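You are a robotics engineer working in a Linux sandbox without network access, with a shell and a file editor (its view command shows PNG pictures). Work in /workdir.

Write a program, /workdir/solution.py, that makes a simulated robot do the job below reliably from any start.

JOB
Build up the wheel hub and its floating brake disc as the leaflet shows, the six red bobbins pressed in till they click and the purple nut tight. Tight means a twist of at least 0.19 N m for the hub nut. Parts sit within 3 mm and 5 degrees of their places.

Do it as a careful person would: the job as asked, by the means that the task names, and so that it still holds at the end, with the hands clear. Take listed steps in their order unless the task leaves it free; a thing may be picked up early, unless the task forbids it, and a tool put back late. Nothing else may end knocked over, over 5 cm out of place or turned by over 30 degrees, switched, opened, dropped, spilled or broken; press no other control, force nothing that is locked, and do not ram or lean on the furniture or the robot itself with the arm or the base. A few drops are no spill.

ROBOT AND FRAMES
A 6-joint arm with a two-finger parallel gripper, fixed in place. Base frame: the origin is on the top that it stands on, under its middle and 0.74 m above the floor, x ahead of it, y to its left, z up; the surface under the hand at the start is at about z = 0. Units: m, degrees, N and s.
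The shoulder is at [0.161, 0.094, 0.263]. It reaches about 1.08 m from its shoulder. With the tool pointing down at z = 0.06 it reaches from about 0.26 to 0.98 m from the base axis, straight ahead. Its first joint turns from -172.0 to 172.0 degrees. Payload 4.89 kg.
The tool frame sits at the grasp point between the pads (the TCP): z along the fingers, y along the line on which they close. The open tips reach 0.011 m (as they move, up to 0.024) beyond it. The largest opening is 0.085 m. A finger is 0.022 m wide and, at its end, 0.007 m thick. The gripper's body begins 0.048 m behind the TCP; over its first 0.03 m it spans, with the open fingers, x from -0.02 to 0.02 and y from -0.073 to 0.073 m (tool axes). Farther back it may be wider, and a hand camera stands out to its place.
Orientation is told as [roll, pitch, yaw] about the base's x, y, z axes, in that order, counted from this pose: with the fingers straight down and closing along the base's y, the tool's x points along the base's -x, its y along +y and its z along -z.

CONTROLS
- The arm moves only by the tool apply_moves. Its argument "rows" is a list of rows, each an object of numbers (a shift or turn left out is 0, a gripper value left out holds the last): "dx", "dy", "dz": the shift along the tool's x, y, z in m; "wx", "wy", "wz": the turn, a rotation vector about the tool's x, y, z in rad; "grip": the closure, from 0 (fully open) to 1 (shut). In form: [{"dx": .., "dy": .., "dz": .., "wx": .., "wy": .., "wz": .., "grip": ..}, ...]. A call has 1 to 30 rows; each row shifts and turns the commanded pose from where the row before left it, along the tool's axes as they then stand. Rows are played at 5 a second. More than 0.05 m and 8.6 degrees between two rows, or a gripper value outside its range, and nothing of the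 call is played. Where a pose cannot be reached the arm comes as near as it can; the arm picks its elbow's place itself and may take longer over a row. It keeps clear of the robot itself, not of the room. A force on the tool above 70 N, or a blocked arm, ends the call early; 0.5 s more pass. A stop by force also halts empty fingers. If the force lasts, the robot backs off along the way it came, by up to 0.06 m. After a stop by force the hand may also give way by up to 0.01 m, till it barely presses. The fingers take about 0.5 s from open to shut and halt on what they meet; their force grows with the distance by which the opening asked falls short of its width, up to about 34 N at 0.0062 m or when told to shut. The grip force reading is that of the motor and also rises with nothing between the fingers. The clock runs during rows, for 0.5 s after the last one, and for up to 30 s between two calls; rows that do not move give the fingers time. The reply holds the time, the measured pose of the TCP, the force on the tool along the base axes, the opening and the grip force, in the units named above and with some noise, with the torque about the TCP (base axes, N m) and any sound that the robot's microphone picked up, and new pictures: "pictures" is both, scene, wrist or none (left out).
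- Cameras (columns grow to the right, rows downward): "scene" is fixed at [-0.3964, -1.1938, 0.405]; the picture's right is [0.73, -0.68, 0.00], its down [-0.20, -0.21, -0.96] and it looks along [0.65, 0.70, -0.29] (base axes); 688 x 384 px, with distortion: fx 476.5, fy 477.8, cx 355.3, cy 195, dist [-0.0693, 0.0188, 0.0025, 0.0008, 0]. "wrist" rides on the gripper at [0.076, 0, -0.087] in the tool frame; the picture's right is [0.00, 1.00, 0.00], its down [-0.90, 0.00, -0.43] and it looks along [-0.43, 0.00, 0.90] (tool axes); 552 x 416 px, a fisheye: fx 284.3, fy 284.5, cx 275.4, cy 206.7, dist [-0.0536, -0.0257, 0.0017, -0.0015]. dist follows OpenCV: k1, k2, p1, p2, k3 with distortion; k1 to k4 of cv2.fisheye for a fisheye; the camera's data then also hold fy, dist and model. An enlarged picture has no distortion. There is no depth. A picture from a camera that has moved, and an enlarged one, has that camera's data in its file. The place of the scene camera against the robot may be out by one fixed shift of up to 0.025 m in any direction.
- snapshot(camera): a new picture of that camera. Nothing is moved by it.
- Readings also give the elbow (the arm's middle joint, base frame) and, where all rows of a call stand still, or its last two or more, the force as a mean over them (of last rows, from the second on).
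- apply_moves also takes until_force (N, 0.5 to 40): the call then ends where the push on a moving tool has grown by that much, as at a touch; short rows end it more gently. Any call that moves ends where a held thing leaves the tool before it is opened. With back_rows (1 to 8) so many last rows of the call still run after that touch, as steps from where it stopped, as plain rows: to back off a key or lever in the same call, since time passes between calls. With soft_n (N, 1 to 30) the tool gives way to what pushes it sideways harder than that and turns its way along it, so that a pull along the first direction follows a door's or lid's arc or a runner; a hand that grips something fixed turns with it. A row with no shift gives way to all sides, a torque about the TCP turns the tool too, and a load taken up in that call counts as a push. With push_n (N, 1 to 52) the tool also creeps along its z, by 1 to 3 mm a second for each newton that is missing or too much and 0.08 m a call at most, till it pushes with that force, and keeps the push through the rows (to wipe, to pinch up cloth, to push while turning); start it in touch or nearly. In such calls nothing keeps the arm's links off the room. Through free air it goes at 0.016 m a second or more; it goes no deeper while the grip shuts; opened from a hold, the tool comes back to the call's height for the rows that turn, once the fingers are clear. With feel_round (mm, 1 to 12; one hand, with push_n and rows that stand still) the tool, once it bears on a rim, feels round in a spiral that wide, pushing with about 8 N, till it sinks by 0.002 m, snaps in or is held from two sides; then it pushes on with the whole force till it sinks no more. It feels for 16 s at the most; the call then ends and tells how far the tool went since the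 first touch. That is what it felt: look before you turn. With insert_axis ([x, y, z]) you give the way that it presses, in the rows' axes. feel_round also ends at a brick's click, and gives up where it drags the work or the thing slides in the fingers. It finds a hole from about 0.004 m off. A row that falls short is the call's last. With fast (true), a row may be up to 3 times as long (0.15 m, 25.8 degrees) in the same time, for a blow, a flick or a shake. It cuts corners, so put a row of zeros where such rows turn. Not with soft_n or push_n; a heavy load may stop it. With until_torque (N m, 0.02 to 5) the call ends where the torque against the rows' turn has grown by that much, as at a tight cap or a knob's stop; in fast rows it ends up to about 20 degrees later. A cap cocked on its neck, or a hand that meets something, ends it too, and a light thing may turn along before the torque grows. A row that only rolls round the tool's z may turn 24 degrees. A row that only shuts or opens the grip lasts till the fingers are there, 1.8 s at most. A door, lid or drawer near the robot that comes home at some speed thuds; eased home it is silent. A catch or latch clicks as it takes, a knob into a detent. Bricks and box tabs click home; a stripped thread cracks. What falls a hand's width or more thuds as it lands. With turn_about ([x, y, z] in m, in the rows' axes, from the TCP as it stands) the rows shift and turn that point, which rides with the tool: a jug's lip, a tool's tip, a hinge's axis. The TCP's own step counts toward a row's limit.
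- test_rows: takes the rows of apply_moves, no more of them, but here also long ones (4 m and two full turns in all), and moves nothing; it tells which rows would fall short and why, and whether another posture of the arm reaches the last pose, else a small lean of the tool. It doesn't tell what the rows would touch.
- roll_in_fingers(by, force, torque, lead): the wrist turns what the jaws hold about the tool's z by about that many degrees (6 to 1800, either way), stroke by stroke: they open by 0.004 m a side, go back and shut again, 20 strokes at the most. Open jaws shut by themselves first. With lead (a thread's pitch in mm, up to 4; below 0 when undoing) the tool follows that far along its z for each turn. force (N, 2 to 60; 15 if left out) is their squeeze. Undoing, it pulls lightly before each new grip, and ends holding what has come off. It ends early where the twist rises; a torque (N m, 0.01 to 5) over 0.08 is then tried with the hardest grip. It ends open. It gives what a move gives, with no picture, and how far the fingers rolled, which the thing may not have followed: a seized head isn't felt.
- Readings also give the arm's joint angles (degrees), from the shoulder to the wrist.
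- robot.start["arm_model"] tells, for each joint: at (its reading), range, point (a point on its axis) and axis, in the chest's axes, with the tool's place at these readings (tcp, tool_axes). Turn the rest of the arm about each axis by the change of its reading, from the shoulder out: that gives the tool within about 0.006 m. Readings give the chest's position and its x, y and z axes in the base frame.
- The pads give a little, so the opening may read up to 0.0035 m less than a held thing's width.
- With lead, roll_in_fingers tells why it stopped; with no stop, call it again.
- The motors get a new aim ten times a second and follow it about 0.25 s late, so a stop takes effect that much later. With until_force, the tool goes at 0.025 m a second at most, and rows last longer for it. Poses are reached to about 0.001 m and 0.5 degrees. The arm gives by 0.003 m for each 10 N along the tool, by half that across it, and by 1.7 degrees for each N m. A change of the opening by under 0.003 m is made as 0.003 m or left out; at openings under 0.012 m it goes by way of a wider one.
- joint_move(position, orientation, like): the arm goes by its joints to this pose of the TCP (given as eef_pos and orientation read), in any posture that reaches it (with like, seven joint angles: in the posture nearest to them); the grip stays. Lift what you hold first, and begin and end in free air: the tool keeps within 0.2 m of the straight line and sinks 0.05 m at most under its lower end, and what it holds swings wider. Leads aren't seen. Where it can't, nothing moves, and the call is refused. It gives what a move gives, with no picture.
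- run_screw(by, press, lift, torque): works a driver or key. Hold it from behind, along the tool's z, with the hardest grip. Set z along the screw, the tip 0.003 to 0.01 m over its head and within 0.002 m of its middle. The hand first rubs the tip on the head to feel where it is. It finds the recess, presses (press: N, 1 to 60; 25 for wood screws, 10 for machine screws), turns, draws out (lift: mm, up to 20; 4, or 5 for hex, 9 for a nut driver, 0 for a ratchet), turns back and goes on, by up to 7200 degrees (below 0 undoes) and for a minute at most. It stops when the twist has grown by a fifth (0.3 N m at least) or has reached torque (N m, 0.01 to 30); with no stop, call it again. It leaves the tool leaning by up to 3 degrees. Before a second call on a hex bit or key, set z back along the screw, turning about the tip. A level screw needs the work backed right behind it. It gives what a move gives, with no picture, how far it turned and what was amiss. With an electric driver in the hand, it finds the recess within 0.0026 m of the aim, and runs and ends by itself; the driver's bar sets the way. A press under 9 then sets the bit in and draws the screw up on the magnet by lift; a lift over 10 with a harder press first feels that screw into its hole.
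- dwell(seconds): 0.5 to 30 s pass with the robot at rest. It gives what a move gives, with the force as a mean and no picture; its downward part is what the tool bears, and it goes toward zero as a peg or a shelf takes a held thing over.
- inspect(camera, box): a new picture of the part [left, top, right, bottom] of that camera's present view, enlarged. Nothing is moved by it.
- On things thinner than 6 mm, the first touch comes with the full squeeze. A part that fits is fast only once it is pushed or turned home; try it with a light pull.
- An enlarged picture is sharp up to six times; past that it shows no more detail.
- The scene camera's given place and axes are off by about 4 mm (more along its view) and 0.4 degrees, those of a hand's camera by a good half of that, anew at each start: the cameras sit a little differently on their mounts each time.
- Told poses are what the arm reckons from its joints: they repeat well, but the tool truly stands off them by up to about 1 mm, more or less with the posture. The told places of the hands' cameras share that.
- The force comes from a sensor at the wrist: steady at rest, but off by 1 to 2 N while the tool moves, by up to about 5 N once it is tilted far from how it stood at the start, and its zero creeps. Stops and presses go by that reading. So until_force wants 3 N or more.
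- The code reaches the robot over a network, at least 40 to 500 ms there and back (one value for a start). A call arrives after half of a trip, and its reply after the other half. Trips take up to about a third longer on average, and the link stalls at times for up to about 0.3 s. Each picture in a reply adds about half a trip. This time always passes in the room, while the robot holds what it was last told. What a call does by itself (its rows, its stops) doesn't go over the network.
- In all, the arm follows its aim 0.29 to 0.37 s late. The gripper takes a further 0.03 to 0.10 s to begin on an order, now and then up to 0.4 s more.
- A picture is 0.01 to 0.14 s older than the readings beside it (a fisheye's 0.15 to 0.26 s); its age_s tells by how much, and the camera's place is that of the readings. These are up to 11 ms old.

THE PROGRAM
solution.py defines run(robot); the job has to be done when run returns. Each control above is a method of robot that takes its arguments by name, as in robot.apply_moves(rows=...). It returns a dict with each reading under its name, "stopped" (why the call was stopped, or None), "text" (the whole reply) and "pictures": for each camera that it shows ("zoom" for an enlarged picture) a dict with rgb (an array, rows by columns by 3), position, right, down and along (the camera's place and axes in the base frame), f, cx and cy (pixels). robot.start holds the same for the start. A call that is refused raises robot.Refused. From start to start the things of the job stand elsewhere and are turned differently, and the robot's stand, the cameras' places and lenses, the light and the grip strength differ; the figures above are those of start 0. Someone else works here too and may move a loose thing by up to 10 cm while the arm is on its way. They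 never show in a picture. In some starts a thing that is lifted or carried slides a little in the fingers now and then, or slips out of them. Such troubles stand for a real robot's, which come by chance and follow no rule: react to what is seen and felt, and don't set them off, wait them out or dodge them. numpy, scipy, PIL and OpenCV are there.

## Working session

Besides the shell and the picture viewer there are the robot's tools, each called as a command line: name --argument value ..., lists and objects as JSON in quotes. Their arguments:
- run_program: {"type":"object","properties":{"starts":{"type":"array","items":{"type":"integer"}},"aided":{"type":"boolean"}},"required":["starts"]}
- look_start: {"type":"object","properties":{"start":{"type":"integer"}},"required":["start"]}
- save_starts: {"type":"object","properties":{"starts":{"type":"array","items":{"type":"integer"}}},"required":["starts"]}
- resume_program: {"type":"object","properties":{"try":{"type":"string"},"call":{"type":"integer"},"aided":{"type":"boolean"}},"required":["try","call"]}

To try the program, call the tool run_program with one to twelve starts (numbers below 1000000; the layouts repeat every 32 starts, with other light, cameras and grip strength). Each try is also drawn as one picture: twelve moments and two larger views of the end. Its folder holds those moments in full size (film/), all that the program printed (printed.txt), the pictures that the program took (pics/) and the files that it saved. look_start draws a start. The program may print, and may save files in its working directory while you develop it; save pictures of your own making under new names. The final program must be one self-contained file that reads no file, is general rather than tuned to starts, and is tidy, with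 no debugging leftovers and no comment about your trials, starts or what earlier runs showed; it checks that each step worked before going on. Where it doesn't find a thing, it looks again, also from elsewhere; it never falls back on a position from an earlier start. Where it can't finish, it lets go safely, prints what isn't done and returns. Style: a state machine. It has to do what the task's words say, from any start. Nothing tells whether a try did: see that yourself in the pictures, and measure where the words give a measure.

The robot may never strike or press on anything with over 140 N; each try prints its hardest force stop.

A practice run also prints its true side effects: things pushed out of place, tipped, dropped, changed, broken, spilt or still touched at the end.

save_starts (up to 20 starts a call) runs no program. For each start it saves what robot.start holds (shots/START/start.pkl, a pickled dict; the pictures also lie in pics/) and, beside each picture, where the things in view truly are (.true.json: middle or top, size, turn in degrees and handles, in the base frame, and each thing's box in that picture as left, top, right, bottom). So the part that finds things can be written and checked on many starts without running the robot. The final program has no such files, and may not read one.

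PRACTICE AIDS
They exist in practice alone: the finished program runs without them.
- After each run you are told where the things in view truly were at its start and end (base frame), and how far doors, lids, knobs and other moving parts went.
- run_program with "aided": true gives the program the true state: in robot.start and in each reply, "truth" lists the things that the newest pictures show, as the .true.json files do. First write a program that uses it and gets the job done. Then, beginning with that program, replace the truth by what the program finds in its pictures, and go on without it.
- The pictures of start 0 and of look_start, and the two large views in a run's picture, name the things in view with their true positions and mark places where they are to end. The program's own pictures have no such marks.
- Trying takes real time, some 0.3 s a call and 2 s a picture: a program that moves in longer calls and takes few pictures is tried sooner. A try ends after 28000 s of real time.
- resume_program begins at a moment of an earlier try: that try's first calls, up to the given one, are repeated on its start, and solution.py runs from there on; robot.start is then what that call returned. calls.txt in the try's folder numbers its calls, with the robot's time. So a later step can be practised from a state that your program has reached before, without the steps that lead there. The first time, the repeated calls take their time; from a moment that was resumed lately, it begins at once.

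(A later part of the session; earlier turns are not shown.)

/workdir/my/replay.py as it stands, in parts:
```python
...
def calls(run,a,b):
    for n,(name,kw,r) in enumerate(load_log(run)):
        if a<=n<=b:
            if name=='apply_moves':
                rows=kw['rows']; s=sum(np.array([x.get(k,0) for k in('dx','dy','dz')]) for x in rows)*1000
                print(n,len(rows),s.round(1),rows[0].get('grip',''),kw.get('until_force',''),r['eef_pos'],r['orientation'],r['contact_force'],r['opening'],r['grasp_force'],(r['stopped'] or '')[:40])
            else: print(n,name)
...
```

```bash
cd /workdir/my; grep -v "leaflet\|^      #\|ref \|survey\|take_stock\|recover\| carry \| approach \| examine \|sight\|^   [a-z]*\[" ../runs/061_start367/dev.txt | cut -c1-95 | sed 's/ d=.*//; s/ goal.*//; s/ open.*//; s/\.[0-9]\([,)yt]\)/\1/g; s/left at/L/; s/rec bobb/R/; s/ [0-9]*s park bobbin//; s/bobbin//' | awk '/lower brake/{p=1} /rec toot/{if(p)exit} p{printf "%s|", $0}' | sed 's/  */ /g' | cut -c1-3500; echo; python3 - <<'E'
from replay import *
calls('061_start366',146,156)
E
```

```text
#219 463s lower brake disc| L (330,-410,41)y-210t0.0| rec brak (330,-411,41)y-210t0.2| R (410,-232,-0)y-0t0.1| fit lean 0 yaw -75|#268 544s lower | L (330,-347,36)y0t0.0|#277 559s press | R (329,-675,-0)y0t0.1| fit lean 0 yaw -150|#303 606s lower | L (330,-474,36)y15t0.0|#317 628s press | R (251,-678,-0)y0t0.1| fit lean 0 yaw -60|#344 674s lower | L (384,-442,36)y0t0.0|#353 689s press | R (39,-388,-0)y0t0.1| park lean 30 yaw -180|#381| L (149,-630,-0)y0t0.3| R (148,-630,-0)y0t0.1| fit lean 0 yaw -105|#403 783s lower | L (275,-441,36)y0t0.0|#420 809s press | R (451,-135,8)y-16t89.6| park lean 0 yaw -20|#448| L (491,-91,8)y-20t90.0| R (491,-90,9)y-26t94.2| park lean 0 yaw -24|#473| L (450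,-90,8)y-23t90.5| R (450,-91,7)y-4t85.0| park lean 0 yaw -20|#499| L (491,-51,9)y-22t90.8| R (563,-141,4)y-8t66.8| park lean 30 yaw -15|#522| L (591,-92,4)y-9t67.8| R (492,-48,10)y-143t94.8| R (492,-50,8)y-20t90.1| park lean 0 yaw -20|#547| L (471,-11,8)y-19t90.1| R (591,-92,3)y-7t67.5| park lean 0 yaw -15|#571| L (550,-91,3)y-7t67.9| R (550,-91,3)y-12t67.6| park lean 0 yaw -15|#597| L (510,-111,4)y-12t67.7| R (510,-112,3)y7t67.6| park lean 8 yaw -195|#626| L (451,-111,3)y-248t0.6| R (451,-109,-0)y0t0.1| fit lean 0 yaw 60|#649 1242s lower | L (384,-380,36)y0t0.0|#667 1270s press | R (473,-5,8)y-20t90.2| park lean 0 yaw -20|#694| L (451,27,8)y-20t90.5| R (454,35,8)y-19t90.0| park lean 0 yaw -20|#716| L (471,88,8)y-20t90.5| R (471,88,8)y-20t90.6| park lean 0 yaw -20|#737| L (431,88,8)y-20t90.3| R (431,87,8)y-17t89.4| park lean 45 yaw -18|#762| L (491,88,5)y-5t1.9|#768| L (551,87,6)y-5t0.3|#774| L (490,28,8)y-25t0.2|#780| L (431,28,7)y-65t1.2|#785| L (431,-32,6)y-65t1.1|Hitch in carry: there is no way to put the down| R (468,-88,-0)y0t0.2| fit lean 0 yaw -150|#833 1600s lower | L (276,-379,36)y-15t0.0|#845 1620s press |

146 inspect
147 3 [ 1.   0.3 -0.3]   [0.3271, 0.1575, 0.0739] [-0.1, 0.0, -102.1] [0.4, -0.3, 0.3] 0.0408 0.1 
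148 13 [ 0.1  0.4 39.7]  5 [0.3272, 0.1578, 0.0349] [0.0, 0.0, -102.1] [-0.2, -0.1, 1.0] 0.0405 0.0 
149 1 [0 0 0] 1.0  [0.3271, 0.1578, 0.0349] [-0.1, 0.0, -102.1] [0.1, 0.0, 1.0] 0.024 37.6 
150 6 [ 2.1 10.1 -5.3]  11 [0.3272, 0.1577, 0.0352] [-0.1, 0.0, -102.1] [1.3, 0.0, 1.1] 0.024 37.8 stopped in row 1: the force on the tool 
151 18 [ 0.   0.1 30. ]  11 [0.3271, 0.1578, 0.0346] [-0.1, 0.0, -102.1] [-0.7, 0.0, 0.3] 0.024 38.1 stopped in row 3: the force on the tool 
152 1 [0 0 0] 0.6  [0.3271, 0.1579, 0.0345] [-0.1, 0.0, -102.1] [-0.4, 0.0, 0.8] 0.0336 0.0 
153 6 [  0.   -0.1 -40. ]   [0.3269, 0.1579, 0.0749] [-0.1, 0.0, -102.1] [0.1, -0.4, 0.5] 0.0336 0.0 
154 18 [  0.   -0.1 -70. ]  15 [0.3276, 0.1575, 0.1453] [-0.1, 0.0, -102.1] [-0.1, -0.6, 0.1] 0.0336 0.1 
155 test_rows
156 11 [ 142.8  -23.9 -131.8]   [0.3373, 0.2965, 0.283] [-0.3, 5.7, -105.1] [-0.5, -0.6, -0.1] 0.0336 0.0 
```

```bash
cd /workdir; ls; wc -l my/src/*; cat my/src/g_plan.py
```

```text
my
pics
runs
shots
solution.py
start0
   116 my/src/a_geometry.py
   192 my/src/b_shapes.py
   112 my/src/c_robot.py
   328 my/src/d_vision.py
   242 my/src/e_find.py
   509 my/src/g_plan.py
   127 my/src/h_arm.py
   514 my/src/i_assembly.py
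  2140 total
# ---------------------------------------------------------------------------------------------
# What stands where, and planning round it
# ---------------------------------------------------------------------------------------------

LEAFLET_ORDER = [CARRIER, DISC] + [BOBBIN] * 6 + [TOOTHED_RING, BEARING, SPACER, BEARING, NUT]
HOVER = 0.04                # the hand takes its last look this far short of a grasp
LEAST_ROOM = 1.2 * MM       # between the hand and anything that it is not to touch
TRAVEL_ROOM = 14 * MM
TRAVEL_HEIGHT = 0.035       # of the lowest point that moves across the table
DISC_SAG = 3.7              # of the disc when it is held by its rim
TOWING_TILT = 14
DRAGGING_LEANS = (-45, -30, -15, 0, 15, 30, 45, 54, 62, 68)


@dataclass(eq=False)
class Part:
    shape: Shape
    pose: Pose
    examined: bool = False
    fitted: bool = False

    @property
    def solids(self):
        any_way_round = self.shape is BOBBIN and not self.examined
        return placed([tube(0, 14, (0, 30))] if any_way_round else self.shape.solids, self.pose)

    @property
    def middle(self):
        return self.pose(Z * self.shape.height / 2)


@dataclass
class Bench:
    """What is known to stand on the table."""
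    hub: Pose
    furniture: dict = field(default_factory=dict)
    parts: list = field(default_factory=list)
    blanks: list = field(default_factory=list)      # parts that a close look did not bear out
    edge: np.ndarray = None

    @property
    def level(self):
        return self.hub.p[2]

    @property
    def stack_top(self):
        """The place on the spindle up to which it is filled."""
        heights = [part.shape.height for part in self.fitted() if part.shape not in (DISC, BOBBIN)]
        return self.hub.p + Z * (36 * MM + sum(heights))

    @property
    def next_shape(self):
        return (LEAFLET_ORDER + [None])[len(self.fitted())]

    @property
    def screens(self):
        """The tall things that hide some of the table."""
        return STAND + placed(LEAFLET.solids, self.furniture[LEAFLET]) + placed(HUB.solids[:1], self.hub)

    def solids(self, *without):
        solids = STAND + placed(HUB.solids + STUDS.solids + [WALL], self.hub)
        for shape, pose in self.furniture.items():
            solids += placed(shape.solids, pose)
        return solids + [solid for part in self.parts if part not in without for solid in part.solids]

    def loose(self, shape=None):
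        return [part for part in self.parts if not part.fitted and shape in (None, part.shape)]

    def fitted(self, shape=None):
        return [part for part in self.parts if part.fitted and shape in (None, part.shape)]

    def from_hub(self, point):
        return level_distance(point, self.hub.p)

    def from_edge(self, point):
        return cv2.pointPolygonTest(self.edge, (float(point[0]), float(point[1])), True)

    def crowds_hub(self, part):
        """Whether a part lies where the fitted disc would keep the hand from it."""
        return self.from_hub(part.middle) < DISC.radius + max(part.shape.radius, 0.024) + 0.012

    def seats(self, shape):
        """The poses in which the next part of this kind can come to rest in its place."""
        if shape is CARRIER:
            return [self.hub.shifted(36 * MM * Z).spun(a) for a in (30, 150, 270)]
        if shape is DISC:
            carrier = self.fitted(CARRIER)[0].pose
            return [flat_pose(self.hub.p + 41 * MM * Z, carrier.yaw + a) for a in range(0, 360, 60)]
        if shape is BOBBIN:
            disc = self.fitted(DISC)[0].pose
            holes = [disc(HOLE_CIRCLE * bearing_to(a)) - 6 * MM * Z for a in range(0, 360, 60)]
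            places = [hole for hole in holes if apart(hole, self.fitted(BOBBIN), 0.02)]
        else:
            places = [self.stack_top]
        return [flat_pose(place + shape.travel * Z, a) for place in places for a in range(0, 360, 15)]

    def is_seated(self, part):
        """Whether a part sits in its place; a bobbin may still want its press, the nut its turns."""
        sunk = part.shape.travel + 2 * MM
        proud, tilt = {BOBBIN: (2.5 * MM, 10), NUT: (2.5 * MM, 6)}.get(part.shape, (1.5 * MM, 3.5))
        yaw = {CARRIER: 2.5, DISC: 0.7}.get(part.shape, 360)
        return part.pose.tilt < tilt and any(
            level_distance(part.pose.p, seat.p) < 2 * MM and -sunk < part.pose.p[2] - seat.p[2] < proud
            and abs(wrap(part.pose.yaw - seat.yaw)) < yaw for seat in self.seats(part.shape))

    def on_spindle(self, part):
        return part.shape not in (DISC, BOBBIN) and self.from_hub(part.pose.p) < 0.015

    def heights_at(self, part):
        """The lowest and the highest that a part can lie, going by where it is."""
        if self.on_spindle(part):
            return self.stack_top[2], self.level + SPINDLE_TOP
        return self.level, self.level + (0.08 if self.from_hub(part.pose.p) < DISC.radius else 0.045)

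    def free_spots(self, part, count=5):
        """Places on the table, best first, with room for a part and the fingers, and out of the heavy parts' way."""
        steps = np.arange(-0.6, 0.6, 0.02)
        spots = np.array([self.hub((x, y, 0)) for x in steps for y in steps])
        room = np.min([distance_to_any(self.solids(part), spots + z * Z, 0.2) for z in (0.01, 0.06)], axis=0)
        radius = max(part.shape.radius, 0.02)
        cost = np.linalg.norm(spots - part.middle, axis=1) + 8 * np.maximum(0, radius + 0.06 - room)
        for heavy in self.loose():
            if heavy.shape in (CARRIER, DISC) and heavy is not part:
                from_way = np.linalg.norm(spots[:, None] - np.linspace(heavy.pose.p, self.hub.p, 10), axis=2).min(1)
                cost += 3 * np.maximum(0, heavy.shape.radius + radius + 0.03 - from_way)
        good = (room > radius + 0.025) & (np.linalg.norm(spots - self.hub.p, axis=1) > radius + 0.15)
        chosen, whole = [part.middle], Room(self, part)
        for spot in spots[good][np.argsort(cost[good])]:
            above = [Pose(spot + z * Z, tool_axes(heading(spot))) for z in (0.15, 0.03)]
            if (self.from_edge(spot) > radius + 0.07 and all(math.dist(spot, other) > 0.05 for other in chosen)
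                    and all(posture(tool).strain < 0.25 and whole.for_hand(tool, WIDE_OPEN) > 0.01 for tool in above)):
                chosen.append(spot)
                if len(chosen) > count:
                    break
        return chosen[1:]

    def lift_over(self, pose):
        """How far a part has to rise from a pose to be free to travel."""
        round_spindle = self.from_hub(pose.p) < 0.045 and pose.p[2] > self.level + 0.03
        return self.level + SPINDLE_TOP + 10 * MM - pose.p[2] if round_spindle else HOVER - 10 * MM


@dataclass
class Load:
    """A part in the hand; grip is its pose in the tool's frame, width its size between the fingers."""
    part: Part
    grip: Pose
    width: float

    def tool_for(self, pose):
        return pose @ self.grip.inverse()

    def tipped(self, tool, degrees):
        """The tool pose that tips a part up about the point of its rim that is farthest from the fingers."""
        pose = tool @ self.grip
        inward = pose.R @ unit(self.grip.inverse().p * [-1, -1, 0])
        hinge = pose.p + self.part.shape.radius * inward
        return Pose(hinge, turn(np.cross(pose.axis, inward), degrees)) @ tool.shifted(-hinge)


@dataclass
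class Berth:
    """A tool pose with room for the fingers to open, and the way in or out."""
    tool: Pose
    opening: float
    back: np.ndarray
    cost: float

    @property
    def hover(self):
        return self.tool.shifted(self.back)


class Room:
    """The free space on a bench, with some of its parts left out."""

    def __init__(self, bench, *without):
        self.bench, self.level, self.solids = bench, bench.level, bench.solids(*without)
        self.wall = WALL.at(bench.hub)

    def for_hand(self, tool, opening, most_strain=1.0):
        """The least gap round the hand and the arm; negative if they cannot be there."""
        stance = posture(tool)
        tips, rest, extra = hand_skin(round(opening / MM))
        tips, rest, balls = tool(tips), tool(rest), stance.balls
        if stance.strain >= most_strain or tips[:, 2].min() < self.level + 0.6 * MM:
            return -1.0
        near_hand = self.solids + [stance.shoulder]
        gaps = [distance_to_any(near_hand, tips, 0.02),
                np.minimum(distance_to_any(near_hand, rest, 0.025), rest[:, 2] - self.level) - extra,
                np.minimum(distance_to_any(self.solids, balls[:, :3], 0.09), balls[:, 2] - self.level) - balls[:, 3],
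                self.wall.distance(stance.elbow) - ELBOW_RADIUS]
        return min(gap.min() for gap in gaps)

    def for_load(self, tool, load):
        return distance_to_any(self.solids, (tool @ load.grip)(load.part.shape.skin), 0.02).min() if load else 1.0

    def berth(self, tool, width, backs):
        """The best way for the fingers to come to something of this width or to leave it, or None."""
        shut, best = self.for_hand(tool, width), None
        if shut < LEAST_ROOM:
            return None
        for (rank, back), gap in itertools.product(enumerate(backs), (7 * MM, 4.5 * MM, 2.5 * MM)):
            room = shut
            for share in np.linspace(0, 1, 2 + int(np.linalg.norm(back) / 0.015)):
                if room >= LEAST_ROOM:
                    room = min(room, self.for_hand(tool.shifted(share * back), width + 2 * gap))
            cost = 3 * max(0, 7 - min(room, gap) / MM) + max(0, 7 - gap / MM) + 2 * rank
            if room >= LEAST_ROOM and (best is None or cost < best.cost):
                best = Berth(tool, width + 2 * gap, back, cost)
            if best and best.opening > width + 2 * min(gap, room) - MM:
                break
        return best

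    def lets_through(self, path, load):
        """Whether a held part can go along a path without coming much nearer to anything than it is."""
        least = min(2.5 * MM, distance_to_any(self.solids, load.part.pose(load.part.shape.skin)).min() - 0.7 * MM)
        poses = traced(path, 5 * MM, 5)[::-1]
        return (self.for_load(path[-1], load) > 3 * MM and all(self.for_load(tool, load) >= least for tool in poses)
                and all(self.for_hand(tool, load.width) >= LEAST_ROOM / 2 for tool in poses[::2]))

    def routes(self, start, end, opening, load=None):
        """Clear paths from one tool pose to another, the lowest and shortest first."""
        def gap(tool):
            return min(self.for_hand(tool, opening, most_strain), self.for_load(tool, load))

        def clear(tool):
            """Room is to grow with the distance from either end."""
            return gap(tool) >= min(TRAVEL_ROOM, *(room - 1 * MM + 0.15 * tool.distance_to(at) for at, room in ends))

        def raised(tool, height):
            lowest = tool(hand_skin(round(opening / MM))[0])[:, 2].min()
            if load:
                lowest = min(lowest, (tool @ load.grip)(load.part.shape.skin)[:, 2].min())
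            return tool.shifted(max(0, self.level + height - lowest) * Z)

        most_strain = max(1.0, posture(start).strain + 0.1)
        ends = [(start, max(gap(start), -2 * MM)), (end, max(gap(end), 0))]
        outward = unit(((start.p + end.p) / 2 - BASE_AXIS) * [1, 1, 0])
        detours = [0 * Z] + [far * (turn(Z, a) @ outward) for far in (0.1, 0.2) for a in (0, 90, 180, 270)]
        # An option has a height, a detour and a manner: both ends rise to the height, or only the far or the near one.
        options = itertools.product([0, 0.02, 0.04, 0.065, 0.095, 0.14, 0.2, 0.28], detours, (0.5, 0, 1))
        for rise, detour, manner in sorted(options, key=lambda o: o[0] + np.linalg.norm(o[1]) + 0.06 * (o[2] != 0.5)):
            a, b = raised(start, TRAVEL_HEIGHT + rise * (manner > 0)), raised(end, TRAVEL_HEIGHT + rise * (manner < 1))
            via = raised(Pose((a.p + b.p) / 2 + detour, glide(a, b, [manner])[0].R), TRAVEL_HEIGHT + rise)
            path = ([start] + [a] * (a.distance_to(start) > MM) + [via] * bool(detour.any() or manner != 0.5)
                    + [b] * (b.distance_to(end) > MM) + [end])
            if all(posture(tool).strain < most_strain for tool in path[1:]):
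                if all(map(clear, traced(path, 0.06, 35)[1:])) and all(map(clear, traced(path, 12 * MM, 7)[1:])):
                    yield path

    def viewpoints(self, here, target, radius, distance, slants, taken=()):
        """Tool poses, best first, that show a place from a side unlike those of the poses already taken."""
        marks = target + 4 * MM * Z + circle(radius / MM, 0, count=8)[:, :3]
        here_yaw, options = posture(here).yaw, []
        for yaw, (rank, slant), farther in itertools.product(range(0, 360, 15), enumerate(slants), (0, 0.05, 0.11)):
            axes = tool_axes(yaw, CAMERA_SLANT - slant)
            eye = target + (distance + farther) * (turn(Z, yaw) @ turn(Y, -slant) @ Z)
            tool = Pose(eye - axes @ CAMERA_PLACE, axes)
            stance = posture(tool)
            if stance.strain < 0.9:
                alike = sum(max(0, 75 - abs(wrap(yaw - other.yaw))) for other in taken)
                cost = 2 * alike + 15 * rank + 400 * farther + 40 * stance.strain + 0.12 * abs(stance.yaw - here_yaw)
                options.append((cost, eye, tool))

        def judged(cost, eye, tool):
            low = tool.p[2] < self.level + 0.06
            if low or self.for_hand(tool, WIDE_OPEN) < TRAVEL_ROOM or self.for_hand(tool, 0) < 5 * MM:
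                return None
            return cost + 150 * (1 - in_sight(eye, marks, self.solids).mean()), tool

        return best_first(options, judged, 60)


def high_ways(start, azimuth):
    """Paths, easiest first, that take the hand high over the table toward an azimuth. Some swivel off the post."""
    def strain(path):
        return sum(posture(tool).strain ** 2 for tool in traced([start] + path, 0.02, 5)[2:])

    angle, paths = wrap(azimuth - heading(start.p)), []
    for swivel, share in itertools.product((0, 0.2, 0.4), (0.5, 0.75)):
        toward = heading(start.p) + share * angle
        paths.append([Pose(BASE_AXIS, turn(Z, swivel * angle)) @ start.shifted(-BASE_AXIS),
                      Pose(0.46 * bearing_to(toward) + 0.38 * Z, tool_axes(toward))])
    return sorted(paths, key=strain)


def best_first(options, judged, patience):
    """Goes through (cost, ...) options lazily, weighing a few at a time.

    judged gives an option's full cost and what to yield for it, or nothing to rule it out.
    """
    waiting, order = [], itertools.count()
    for option in sorted(options, key=lambda option: option[0]):
        while waiting and (waiting[0][0] <= option[0] or len(waiting) >= patience):
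            yield heapq.heappop(waiting)[2]
        verdict = judged(*option)
        if verdict:
            heapq.heappush(waiting, (verdict[0], next(order), verdict[1]))
    while waiting:
        yield heapq.heappop(waiting)[2]


def lean_of(tool):
    return angle_between(tool.axis, -Z)


def rim_frames(disc, level):
    """Grip frames on the disc's rim, between its tabs."""
    return [(disc.spun(a) @ Pose((0, 87 * MM, level))).spun(flip) for a in range(0, 360, 60) for flip in (0, 180)]


def grip_frames(part):
    """Frames on a part, each with its cost: the fingertips reach down to the origin and close along the y axis."""
    pose, shape = part.pose, part.shape
    if shape is DISC:
        return [(cost, frame) for level, cost in ((shape.tip_level, 0), (-6 * MM, 12))
                for frame in rim_frames(pose, level)]
    if pose.tilt < 40 or shape is not BOBBIN:
        step = shape.period if shape is TOOTHED_RING else 15        # between two teeth the pads would ride up
        return [(0, (pose @ Pose(shape.tip_level * Z)).spun(a)) for a in range(0, 360, step)]
    if pose.tilt > 140:
        return [(0, Pose(pose(18.3 * MM * Z), swing(Z, -pose.axis)).spun(a)) for a in range(0, 360, 15)]
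    return [(0, flat_pose(pose(BOBBIN_HEAD) - depth * MM * Z, heading(pose.axis) + flip))
            for depth in (6.8, 4.5) for flip in (0, 180)]


def grasp_tool(frame, lean, width, cornered=0.27):
    """The tool pose for a grip frame. A leaning hand takes the part near the low corner of its pads."""
    along_pad = np.clip(cornered * lean, -8, 8) * MM
    axes = tool_axes(0, lean)
    raised = (PAD_HALF_WIDTH - abs(along_pad)) * abs(np.sin(np.radians(lean)))
    return frame @ Pose(raised * Z - axes @ [-along_pad, 0, tip_reach(width)], axes)


def resting_poses(load, tool, spots, righting):
    """Poses in which to set a part down. To right a bobbin that is on its head, it is toppled first."""
    pose = tool @ load.grip
    toppling = righting and pose.tilt > 140
    axes = (turn(tool.R[:, 1], 72) if toppling else swing(pose.axis, Z) if righting else np.eye(3)) @ pose.R
    tips = load.grip.inverse()(hand_skin(round(load.width / MM))[0])
    lift = max(3.5 * MM * toppling - (load.part.shape.skin @ axes[2]).min(), 1 * MM - (tips @ axes[2]).min())
    return [Pose(spot + lift * Z, turn(Z, a) @ axes) for spot in spots for a in range(0, 360, 20)]


def placings(room, load, here, goals, most_lean, patience):
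    """The goals, best first, at which the hand has room to let go, each with its berth."""
    def judged(cost, goal, tool):
        backs = [room.bench.lift_over(goal) * Z]
        berth = room.berth(tool, load.width, backs)
        return berth and (cost + berth.cost, (goal, berth))

    options, here_yaw = [], posture(here).yaw
    for goal in goals:
        tool = load.tool_for(goal)
        stance = posture(tool) if lean_of(tool) <= most_lean else None
        if stance and stance.strain < 0.9:
            cost = 20 * stance.strain + 0.03 * abs(stance.yaw - here_yaw) + 30 * here.distance_to(tool)
            options.append((cost, goal, tool))
    return best_first(options, judged, patience)


@dataclass
class Errand:
    """A part that is to be fitted, or else set down at one of some spots."""
    part: Part
    spots: list = None
    righting: bool = True
    width_play = 3.5 * MM

    def load(self, tool):
        """How the part will sit in the hand once it is lifted."""
        part, pose = self.part, self.part.pose
        if part.shape is DISC:
            pinch = tool(8 * MM * Z)
            pose = Pose(pinch, turn(unit(np.cross(Z, pose.p - pinch)), DISC_SAG)) @ pose.shifted(-pinch)
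        return Load(part, tool.inverse() @ pose, part.shape.width)

    def way_out(self, room, load):
        """The tool poses that lift the part clear, sliding it first if something overhangs it, or None."""
        pose = self.part.pose
        lift, eased = room.bench.lift_over(pose) * Z, load.tool_for(pose.shifted(4.5 * MM * Z))
        for slide in [0 * Z] + [far * MM * bearing_to(a) for far in (15, 30, 50, 80) for a in range(0, 360, 30)]:
            path = [eased, eased.shifted(slide), eased.shifted(slide + lift)]
            if room.lets_through(path, load):
                return path if slide.any() else path[::2]
        return None

    def placings(self, room, load, tool, patience=30):
        if self.spots is not None:
            return placings(room, load, tool, resting_poses(load, tool, self.spots, self.righting), 66, patience)
        most_lean = 42 if self.part.shape is DISC else 13
        return placings(room, load, tool, room.bench.seats(self.part.shape), most_lean, patience)

    def grasps(self, room, here):
        """The berths, best first, from which the part can be lifted and brought to a goal."""
        part, here_yaw = self.part, posture(here).yaw
        turning = self.righting and part.shape is BOBBIN and part.pose.tilt > 40
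        if turning:
            leans = [(lean, cornered) for lean in (-8, -15, -28, -35, -45, 45) for cornered in (0.1, 0.17)]
        else:
            leans = [(lean, 0.27) for lean in range(-40, 61, 10)]
        options = []
        for (cost, frame), (lean, cornered) in itertools.product(grip_frames(part), leans):
            tool = grasp_tool(frame, lean, part.shape.width, cornered)
            stance = posture(tool)
            if stance.strain < 0.9:
                cost += abs(lean) * (0.2 if turning else 1) + 20 * stance.strain + 0.02 * abs(stance.yaw - here_yaw)
                options.append((cost, tool))

        def judged(cost, tool):
            load = self.load(tool)
            berth = room.berth(tool, part.shape.width, [-HOVER * tool.axis, HOVER * Z][:1 + (lean_of(tool) > 5)])
            placing = berth and next(self.placings(room, load, tool, 1), None)
            path = placing and self.way_out(room, load)
            return path and (cost + berth.cost + 200 * level_distance(path[0].p, path[-1].p), berth)

        return best_first(options, judged, 12)


@dataclass
class Towing:
    """A disc that lies too flat for a firm grasp: the very fingertips slide it up to a prop and tip it onto that."""
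    part: Part
    width_play = 3.5 * MM

    def load(self, tool):
        return Load(self.part, tool.inverse() @ self.part.pose, DISC.width)

    def way_out(self, room, load):
        """The tool poses that bring the raised side over the disc rest or the bobbin board, or None."""
        props = [solid for shape, pose in room.bench.furniture.items() if shape is not LEAFLET
                 for solid in placed(shape.solids, pose)]
        tool = load.tool_for(self.part.pose)
        outward = unit((tool.p - self.part.pose.p) * [1, 1, 0])
        rim = (load.tipped(tool, 3) @ load.grip)(DISC.skin)
        rim, raised = rim[(rim - self.part.pose.p) @ outward > 0.04], load.tipped(tool, TOWING_TILT)
        for tipped, a in itertools.product((0.025, 0.035, 0.06, 0.3), (0, -20, 20, -40, 40, -60, 60)):
            way = turn(Z, a) @ outward
            far = next((far for far in np.arange(0.01, 0.34, 0.005)
                        if distance_to_any(props, rim + far * way).min() < -6 * MM), None)
            if far:
                level = max(0, far - tipped) * way
                path = [tool.shifted(level), raised.shifted(level), raised.shifted(far * way)]
                if room.lets_through([tool] + path, load):
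                    return path
        return None

    def grasps(self, room, here):
        """The berths, best first, from which the disc can be brought onto a prop."""
        def judged(cost, tool):
            berth = room.berth(tool, DISC.width, [HOVER * Z])
            path = berth and self.way_out(room, self.load(tool))
            if not path:
                return None
            return cost + berth.cost + 100 * tool.distance_to(path[0]) + 900 * path[1].distance_to(path[2]), berth

        disc, here_yaw = self.part.pose, posture(here).yaw
        frames = rim_frames(disc, 1.1 * MM + max(0, room.level - disc.p[2]))
        tools = [grasp_tool(frame, 0, DISC.width) for frame in frames]
        options = [(20 * posture(tool).strain + 0.02 * abs(posture(tool).yaw - here_yaw), tool) for tool in tools]
        return best_first(options, judged, 12)


@dataclass
class Dragging:
    """A bobbin that lies too near to something for a proper grasp: the fingers take it anyhow and slide it clear."""
    part: Part
    width_play = 10 * MM

    def load(self, tool):
        grip = tool.inverse() @ self.part.pose
        return Load(self.part, grip, np.ptp(grip(BOBBIN.skin)[:, 1]))

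    def way_out(self, room, load):
        """The tool pose, a short slide away, that leaves the most room round the bobbin, or None."""
        def room_after(slide):
            return distance_to_any(room.solids, self.part.middle + slide + [0 * Z, 0.03 * Z], 0.05).min()

        tool = load.tool_for(self.part.pose)
        slides = [far * bearing_to(a) for far in (0.025, 0.04, 0.07) for a in range(0, 360, 30)]
        for slide in sorted(slides, key=lambda slide: 0.2 * np.linalg.norm(slide) - room_after(slide)):
            end = tool.shifted(slide)
            if (room_after(slide) > room_after(0 * Z) + 8 * MM and room.lets_through([tool, end], load)
                    and all(room.for_hand(end.shifted(z * Z), load.width + 8 * MM) > LEAST_ROOM for z in (0, HOVER))):
                return [end]
        return None

    def grasps(self, room, here):
        """The berths, best first, from which the bobbin can be slid clear."""
        def judged(cost, tool):
            load = self.load(tool)
            berth = room.berth(tool, load.width, [-HOVER * tool.axis, HOVER * Z][:1 + (lean_of(tool) > 5)])
            return berth and self.way_out(room, load) and (cost + berth.cost, berth)

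        head, options, here_yaw = self.part.pose(BOBBIN_HEAD), [], posture(here).yaw
        for yaw, aside, lean in itertools.product(range(0, 360, 15), (0, -3, 3, -7, 7), DRAGGING_LEANS):
            frame = flat_pose(head, yaw)
            skin = (frame.inverse() @ self.part.pose)(BOBBIN.skin)
            low, high = skin.min(0), skin.max(0)
            tool = grasp_tool(frame @ Pose((aside * MM, (low[1] + high[1]) / 2, low[2] + 2 * MM)), lean, BOBBIN.width)
            x, _, z = tool.inverse()(head)
            covered, stance = min(PAD_HALF_WIDTH - abs(x), tip_reach(BOBBIN.width) - z), posture(tool)
            if covered > 2 * MM and stance.strain < 0.9:
                cost = 0.3 * abs(lean) - 3 * covered / MM + 20 * stance.strain + 0.02 * abs(stance.yaw - here_yaw)
                options.append((cost, tool))
        return best_first(options, judged, 12)
```

```bash
cd /workdir; cat my/src/h_arm.py
```

```text
# ---------------------------------------------------------------------------------------------
# Guarded motion
# ---------------------------------------------------------------------------------------------

ROWS_PER_CALL = 30
REST_ROWS = 3
STIFFNESS = 2700            # N/m, of the arm along its tool


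class Hitch(Exception):
    """A step did not go as it should, so what is known has to be checked again."""


def rows_through(start, poses):
    rows = []
    for before, after in zip([start] + poses, poses):
        step = np.r_[(after.p - before.p) @ before.R, before.rotation_to(after)]
        rows.append(dict(zip(("dx", "dy", "dz", "wx", "wy", "wz"), step.round(7).tolist())))
    return rows


class Arm:
    """The robot with what it last told. tool is the measured pose, aim the commanded one."""

    def __init__(self, robot):
        self.robot, self.mount, self.load, self.heard = robot, np.zeros(6), None, ""
        self.note(robot.start)
        self.aim = self.tool
        self.first_view = self.view(robot.start["pictures"]["wrist"])

    def note(self, reply):
        """Takes in a reply. Gives why its call was stopped, or None."""
        axes = Rotation.from_euler("xyz", reply["orientation"], degrees=True).as_matrix() @ FINGERS_DOWN
        self.tool, self.opening = Pose(reply["eef_pos"], axes), reply["opening"]
        self.force = np.array(reply.get("mean force", reply["contact_force"]))
        self.heard += "".join(line for line in reply["text"].splitlines() if line.startswith("heard"))
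        return reply["stopped"]

    def view(self, picture):
        return View(picture, self.tool, max(self.opening, 0), self.mount)

    def wide_look(self):
        return self.view(self.robot.snapshot(camera="wrist")["pictures"]["wrist"])

    def close_look(self, points):
        """An enlarged picture that takes in these points."""
        uv = self.first_view.project((self.first_view.tool @ self.tool.inverse())(points))
        half = np.clip(np.ptp(uv, axis=0).max() / 2 + 4, 46, 135)
        centre = np.clip((uv.min(0) + uv.max(0)) / 2, half + 1, np.array(self.first_view.rgb.shape[1::-1]) - half - 1)
        corners = np.r_[centre - half, centre + half].round().astype(int).tolist()
        return self.view(self.robot.inspect(camera="wrist", box=corners)["pictures"]["zoom"])

    def play(self, poses, rows_per_call=ROWS_PER_CALL, **options):
        """Goes through poses, one to a row. Gives why it was stopped early, or None."""
        for first in range(0, len(poses), rows_per_call):
            batch, opening = poses[first:first + rows_per_call], self.opening
            stopped = self.note(self.robot.apply_moves(rows=rows_through(self.aim, batch), **options))
            self.aim = batch[-1]
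            if stopped:
                on_line = "row's line" in stopped and self.aim.angle_to(self.tool) < 2
                self.aim = Pose(self.tool.p, self.aim.R) if on_line else self.tool
            if self.load and ("left the tool" in (stopped or "") or abs(self.opening - opening) > 1.6 * MM):
                self.note_slip()
            if stopped:
                return stopped
        return None

    def note_slip(self):
        """Lets the fingers settle, to tell whether they still hold anything."""
        load, part = self.load, self.load.part
        self.note(self.robot.dwell(seconds=1))
        load.width = self.opening
        if self.opening > 2 * MM:
            raise Hitch(f"the {part.shape.name} has turned in the fingers")
        self.load, part.pose, part.examined = None, flat_pose(self.tool(load.grip.p) * [1, 1, 0]), False
        raise Hitch(f"the {part.shape.name} slipped out of the fingers")

    def set_opening(self, opening):
        if abs(opening - self.opening) > 2 * MM or self.load:
            self.note(self.robot.apply_moves(rows=[{"grip": closure(opening)}]))

    def reaches(self, path):
        rows = rows_through(self.aim, traced([self.aim] + path, 1, 50)[1:])
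        return len(rows) <= ROWS_PER_CALL and "fall short" not in self.robot.test_rows(rows=rows)["text"]

    def travel(self, path):
        """Goes through free air, easing in and out of each leg. The heavy disc goes by feel, in short hops."""
        heavy = self.load and self.load.part.shape is DISC
        shift, degrees = (0.014, 3.5) if heavy else (0.022, 5) if self.load else (0.03, 5.5)
        batches = [[]]
        for start, end in zip([self.aim] + path, path):
            count = steps_between(start, end, shift, degrees) + 1
            t = np.arange(1, count + 1) / count
            leg = glide(start, end, t * t * (3 - 2 * t)) + [end] * (REST_ROWS if end is path[-1] else 1)
            if len(batches[-1]) + len(leg) > ROWS_PER_CALL:
                batches.append([])
            batches[-1] += leg
        for batch in filter(None, batches):
            stopped = self.play(batch, 6, until_force=11) if heavy else self.play(batch)
            if stopped or self.tool.distance_to(self.aim) > 12 * MM or self.tool.angle_to(self.aim) > 4:
                self.aim = self.tool
                raise Hitch(f"the arm did not get through ({stopped or 'it fell short'})")
        if self.tool.distance_to(self.aim) > 2 * MM:
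            self.aim = self.tool
            self.play([self.aim.toward(path[-1], 0.5)] + [path[-1]] * REST_ROWS)

    def align(self, target, point, within=0.45 * MM, degrees=2.0):
        """Takes up the arm's play, so that a point of the tool comes where a target pose has it."""
        for attempt in range(5):
            turning = attempt < 2 and self.tool.angle_to(target) > degrees
            miss = target(point) - self.tool(point)
            if not turning and np.linalg.norm(miss * [1, 1, 0.4]) < within:
                return
            axes = target.R @ self.tool.R.T @ self.aim.R if turning else self.aim.R
            aim = Pose(self.aim(point) + 0.8 * miss - axes @ point, axes)
            self.play(traced([self.aim, aim], 8 * MM, 3)[1:] + [aim] * (REST_ROWS - 1))

    def feel(self, step, force, pace=4 * MM):
        """Moves straight, unless it meets this force. Gives whether it did."""
        count = min(math.ceil(np.linalg.norm(step) / pace) + 1, ROWS_PER_CALL - REST_ROWS)
        poses = [self.aim.shifted(step * k / count) for k in range(1, count + 1)]
        return self.play(poses + poses[-1:] * (REST_ROWS - 1), until_force=force) is not None

    def feel_to(self, target, point, force, pace=4 * MM):
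        return self.feel(target(point) - self.tool(point), force, pace)
```

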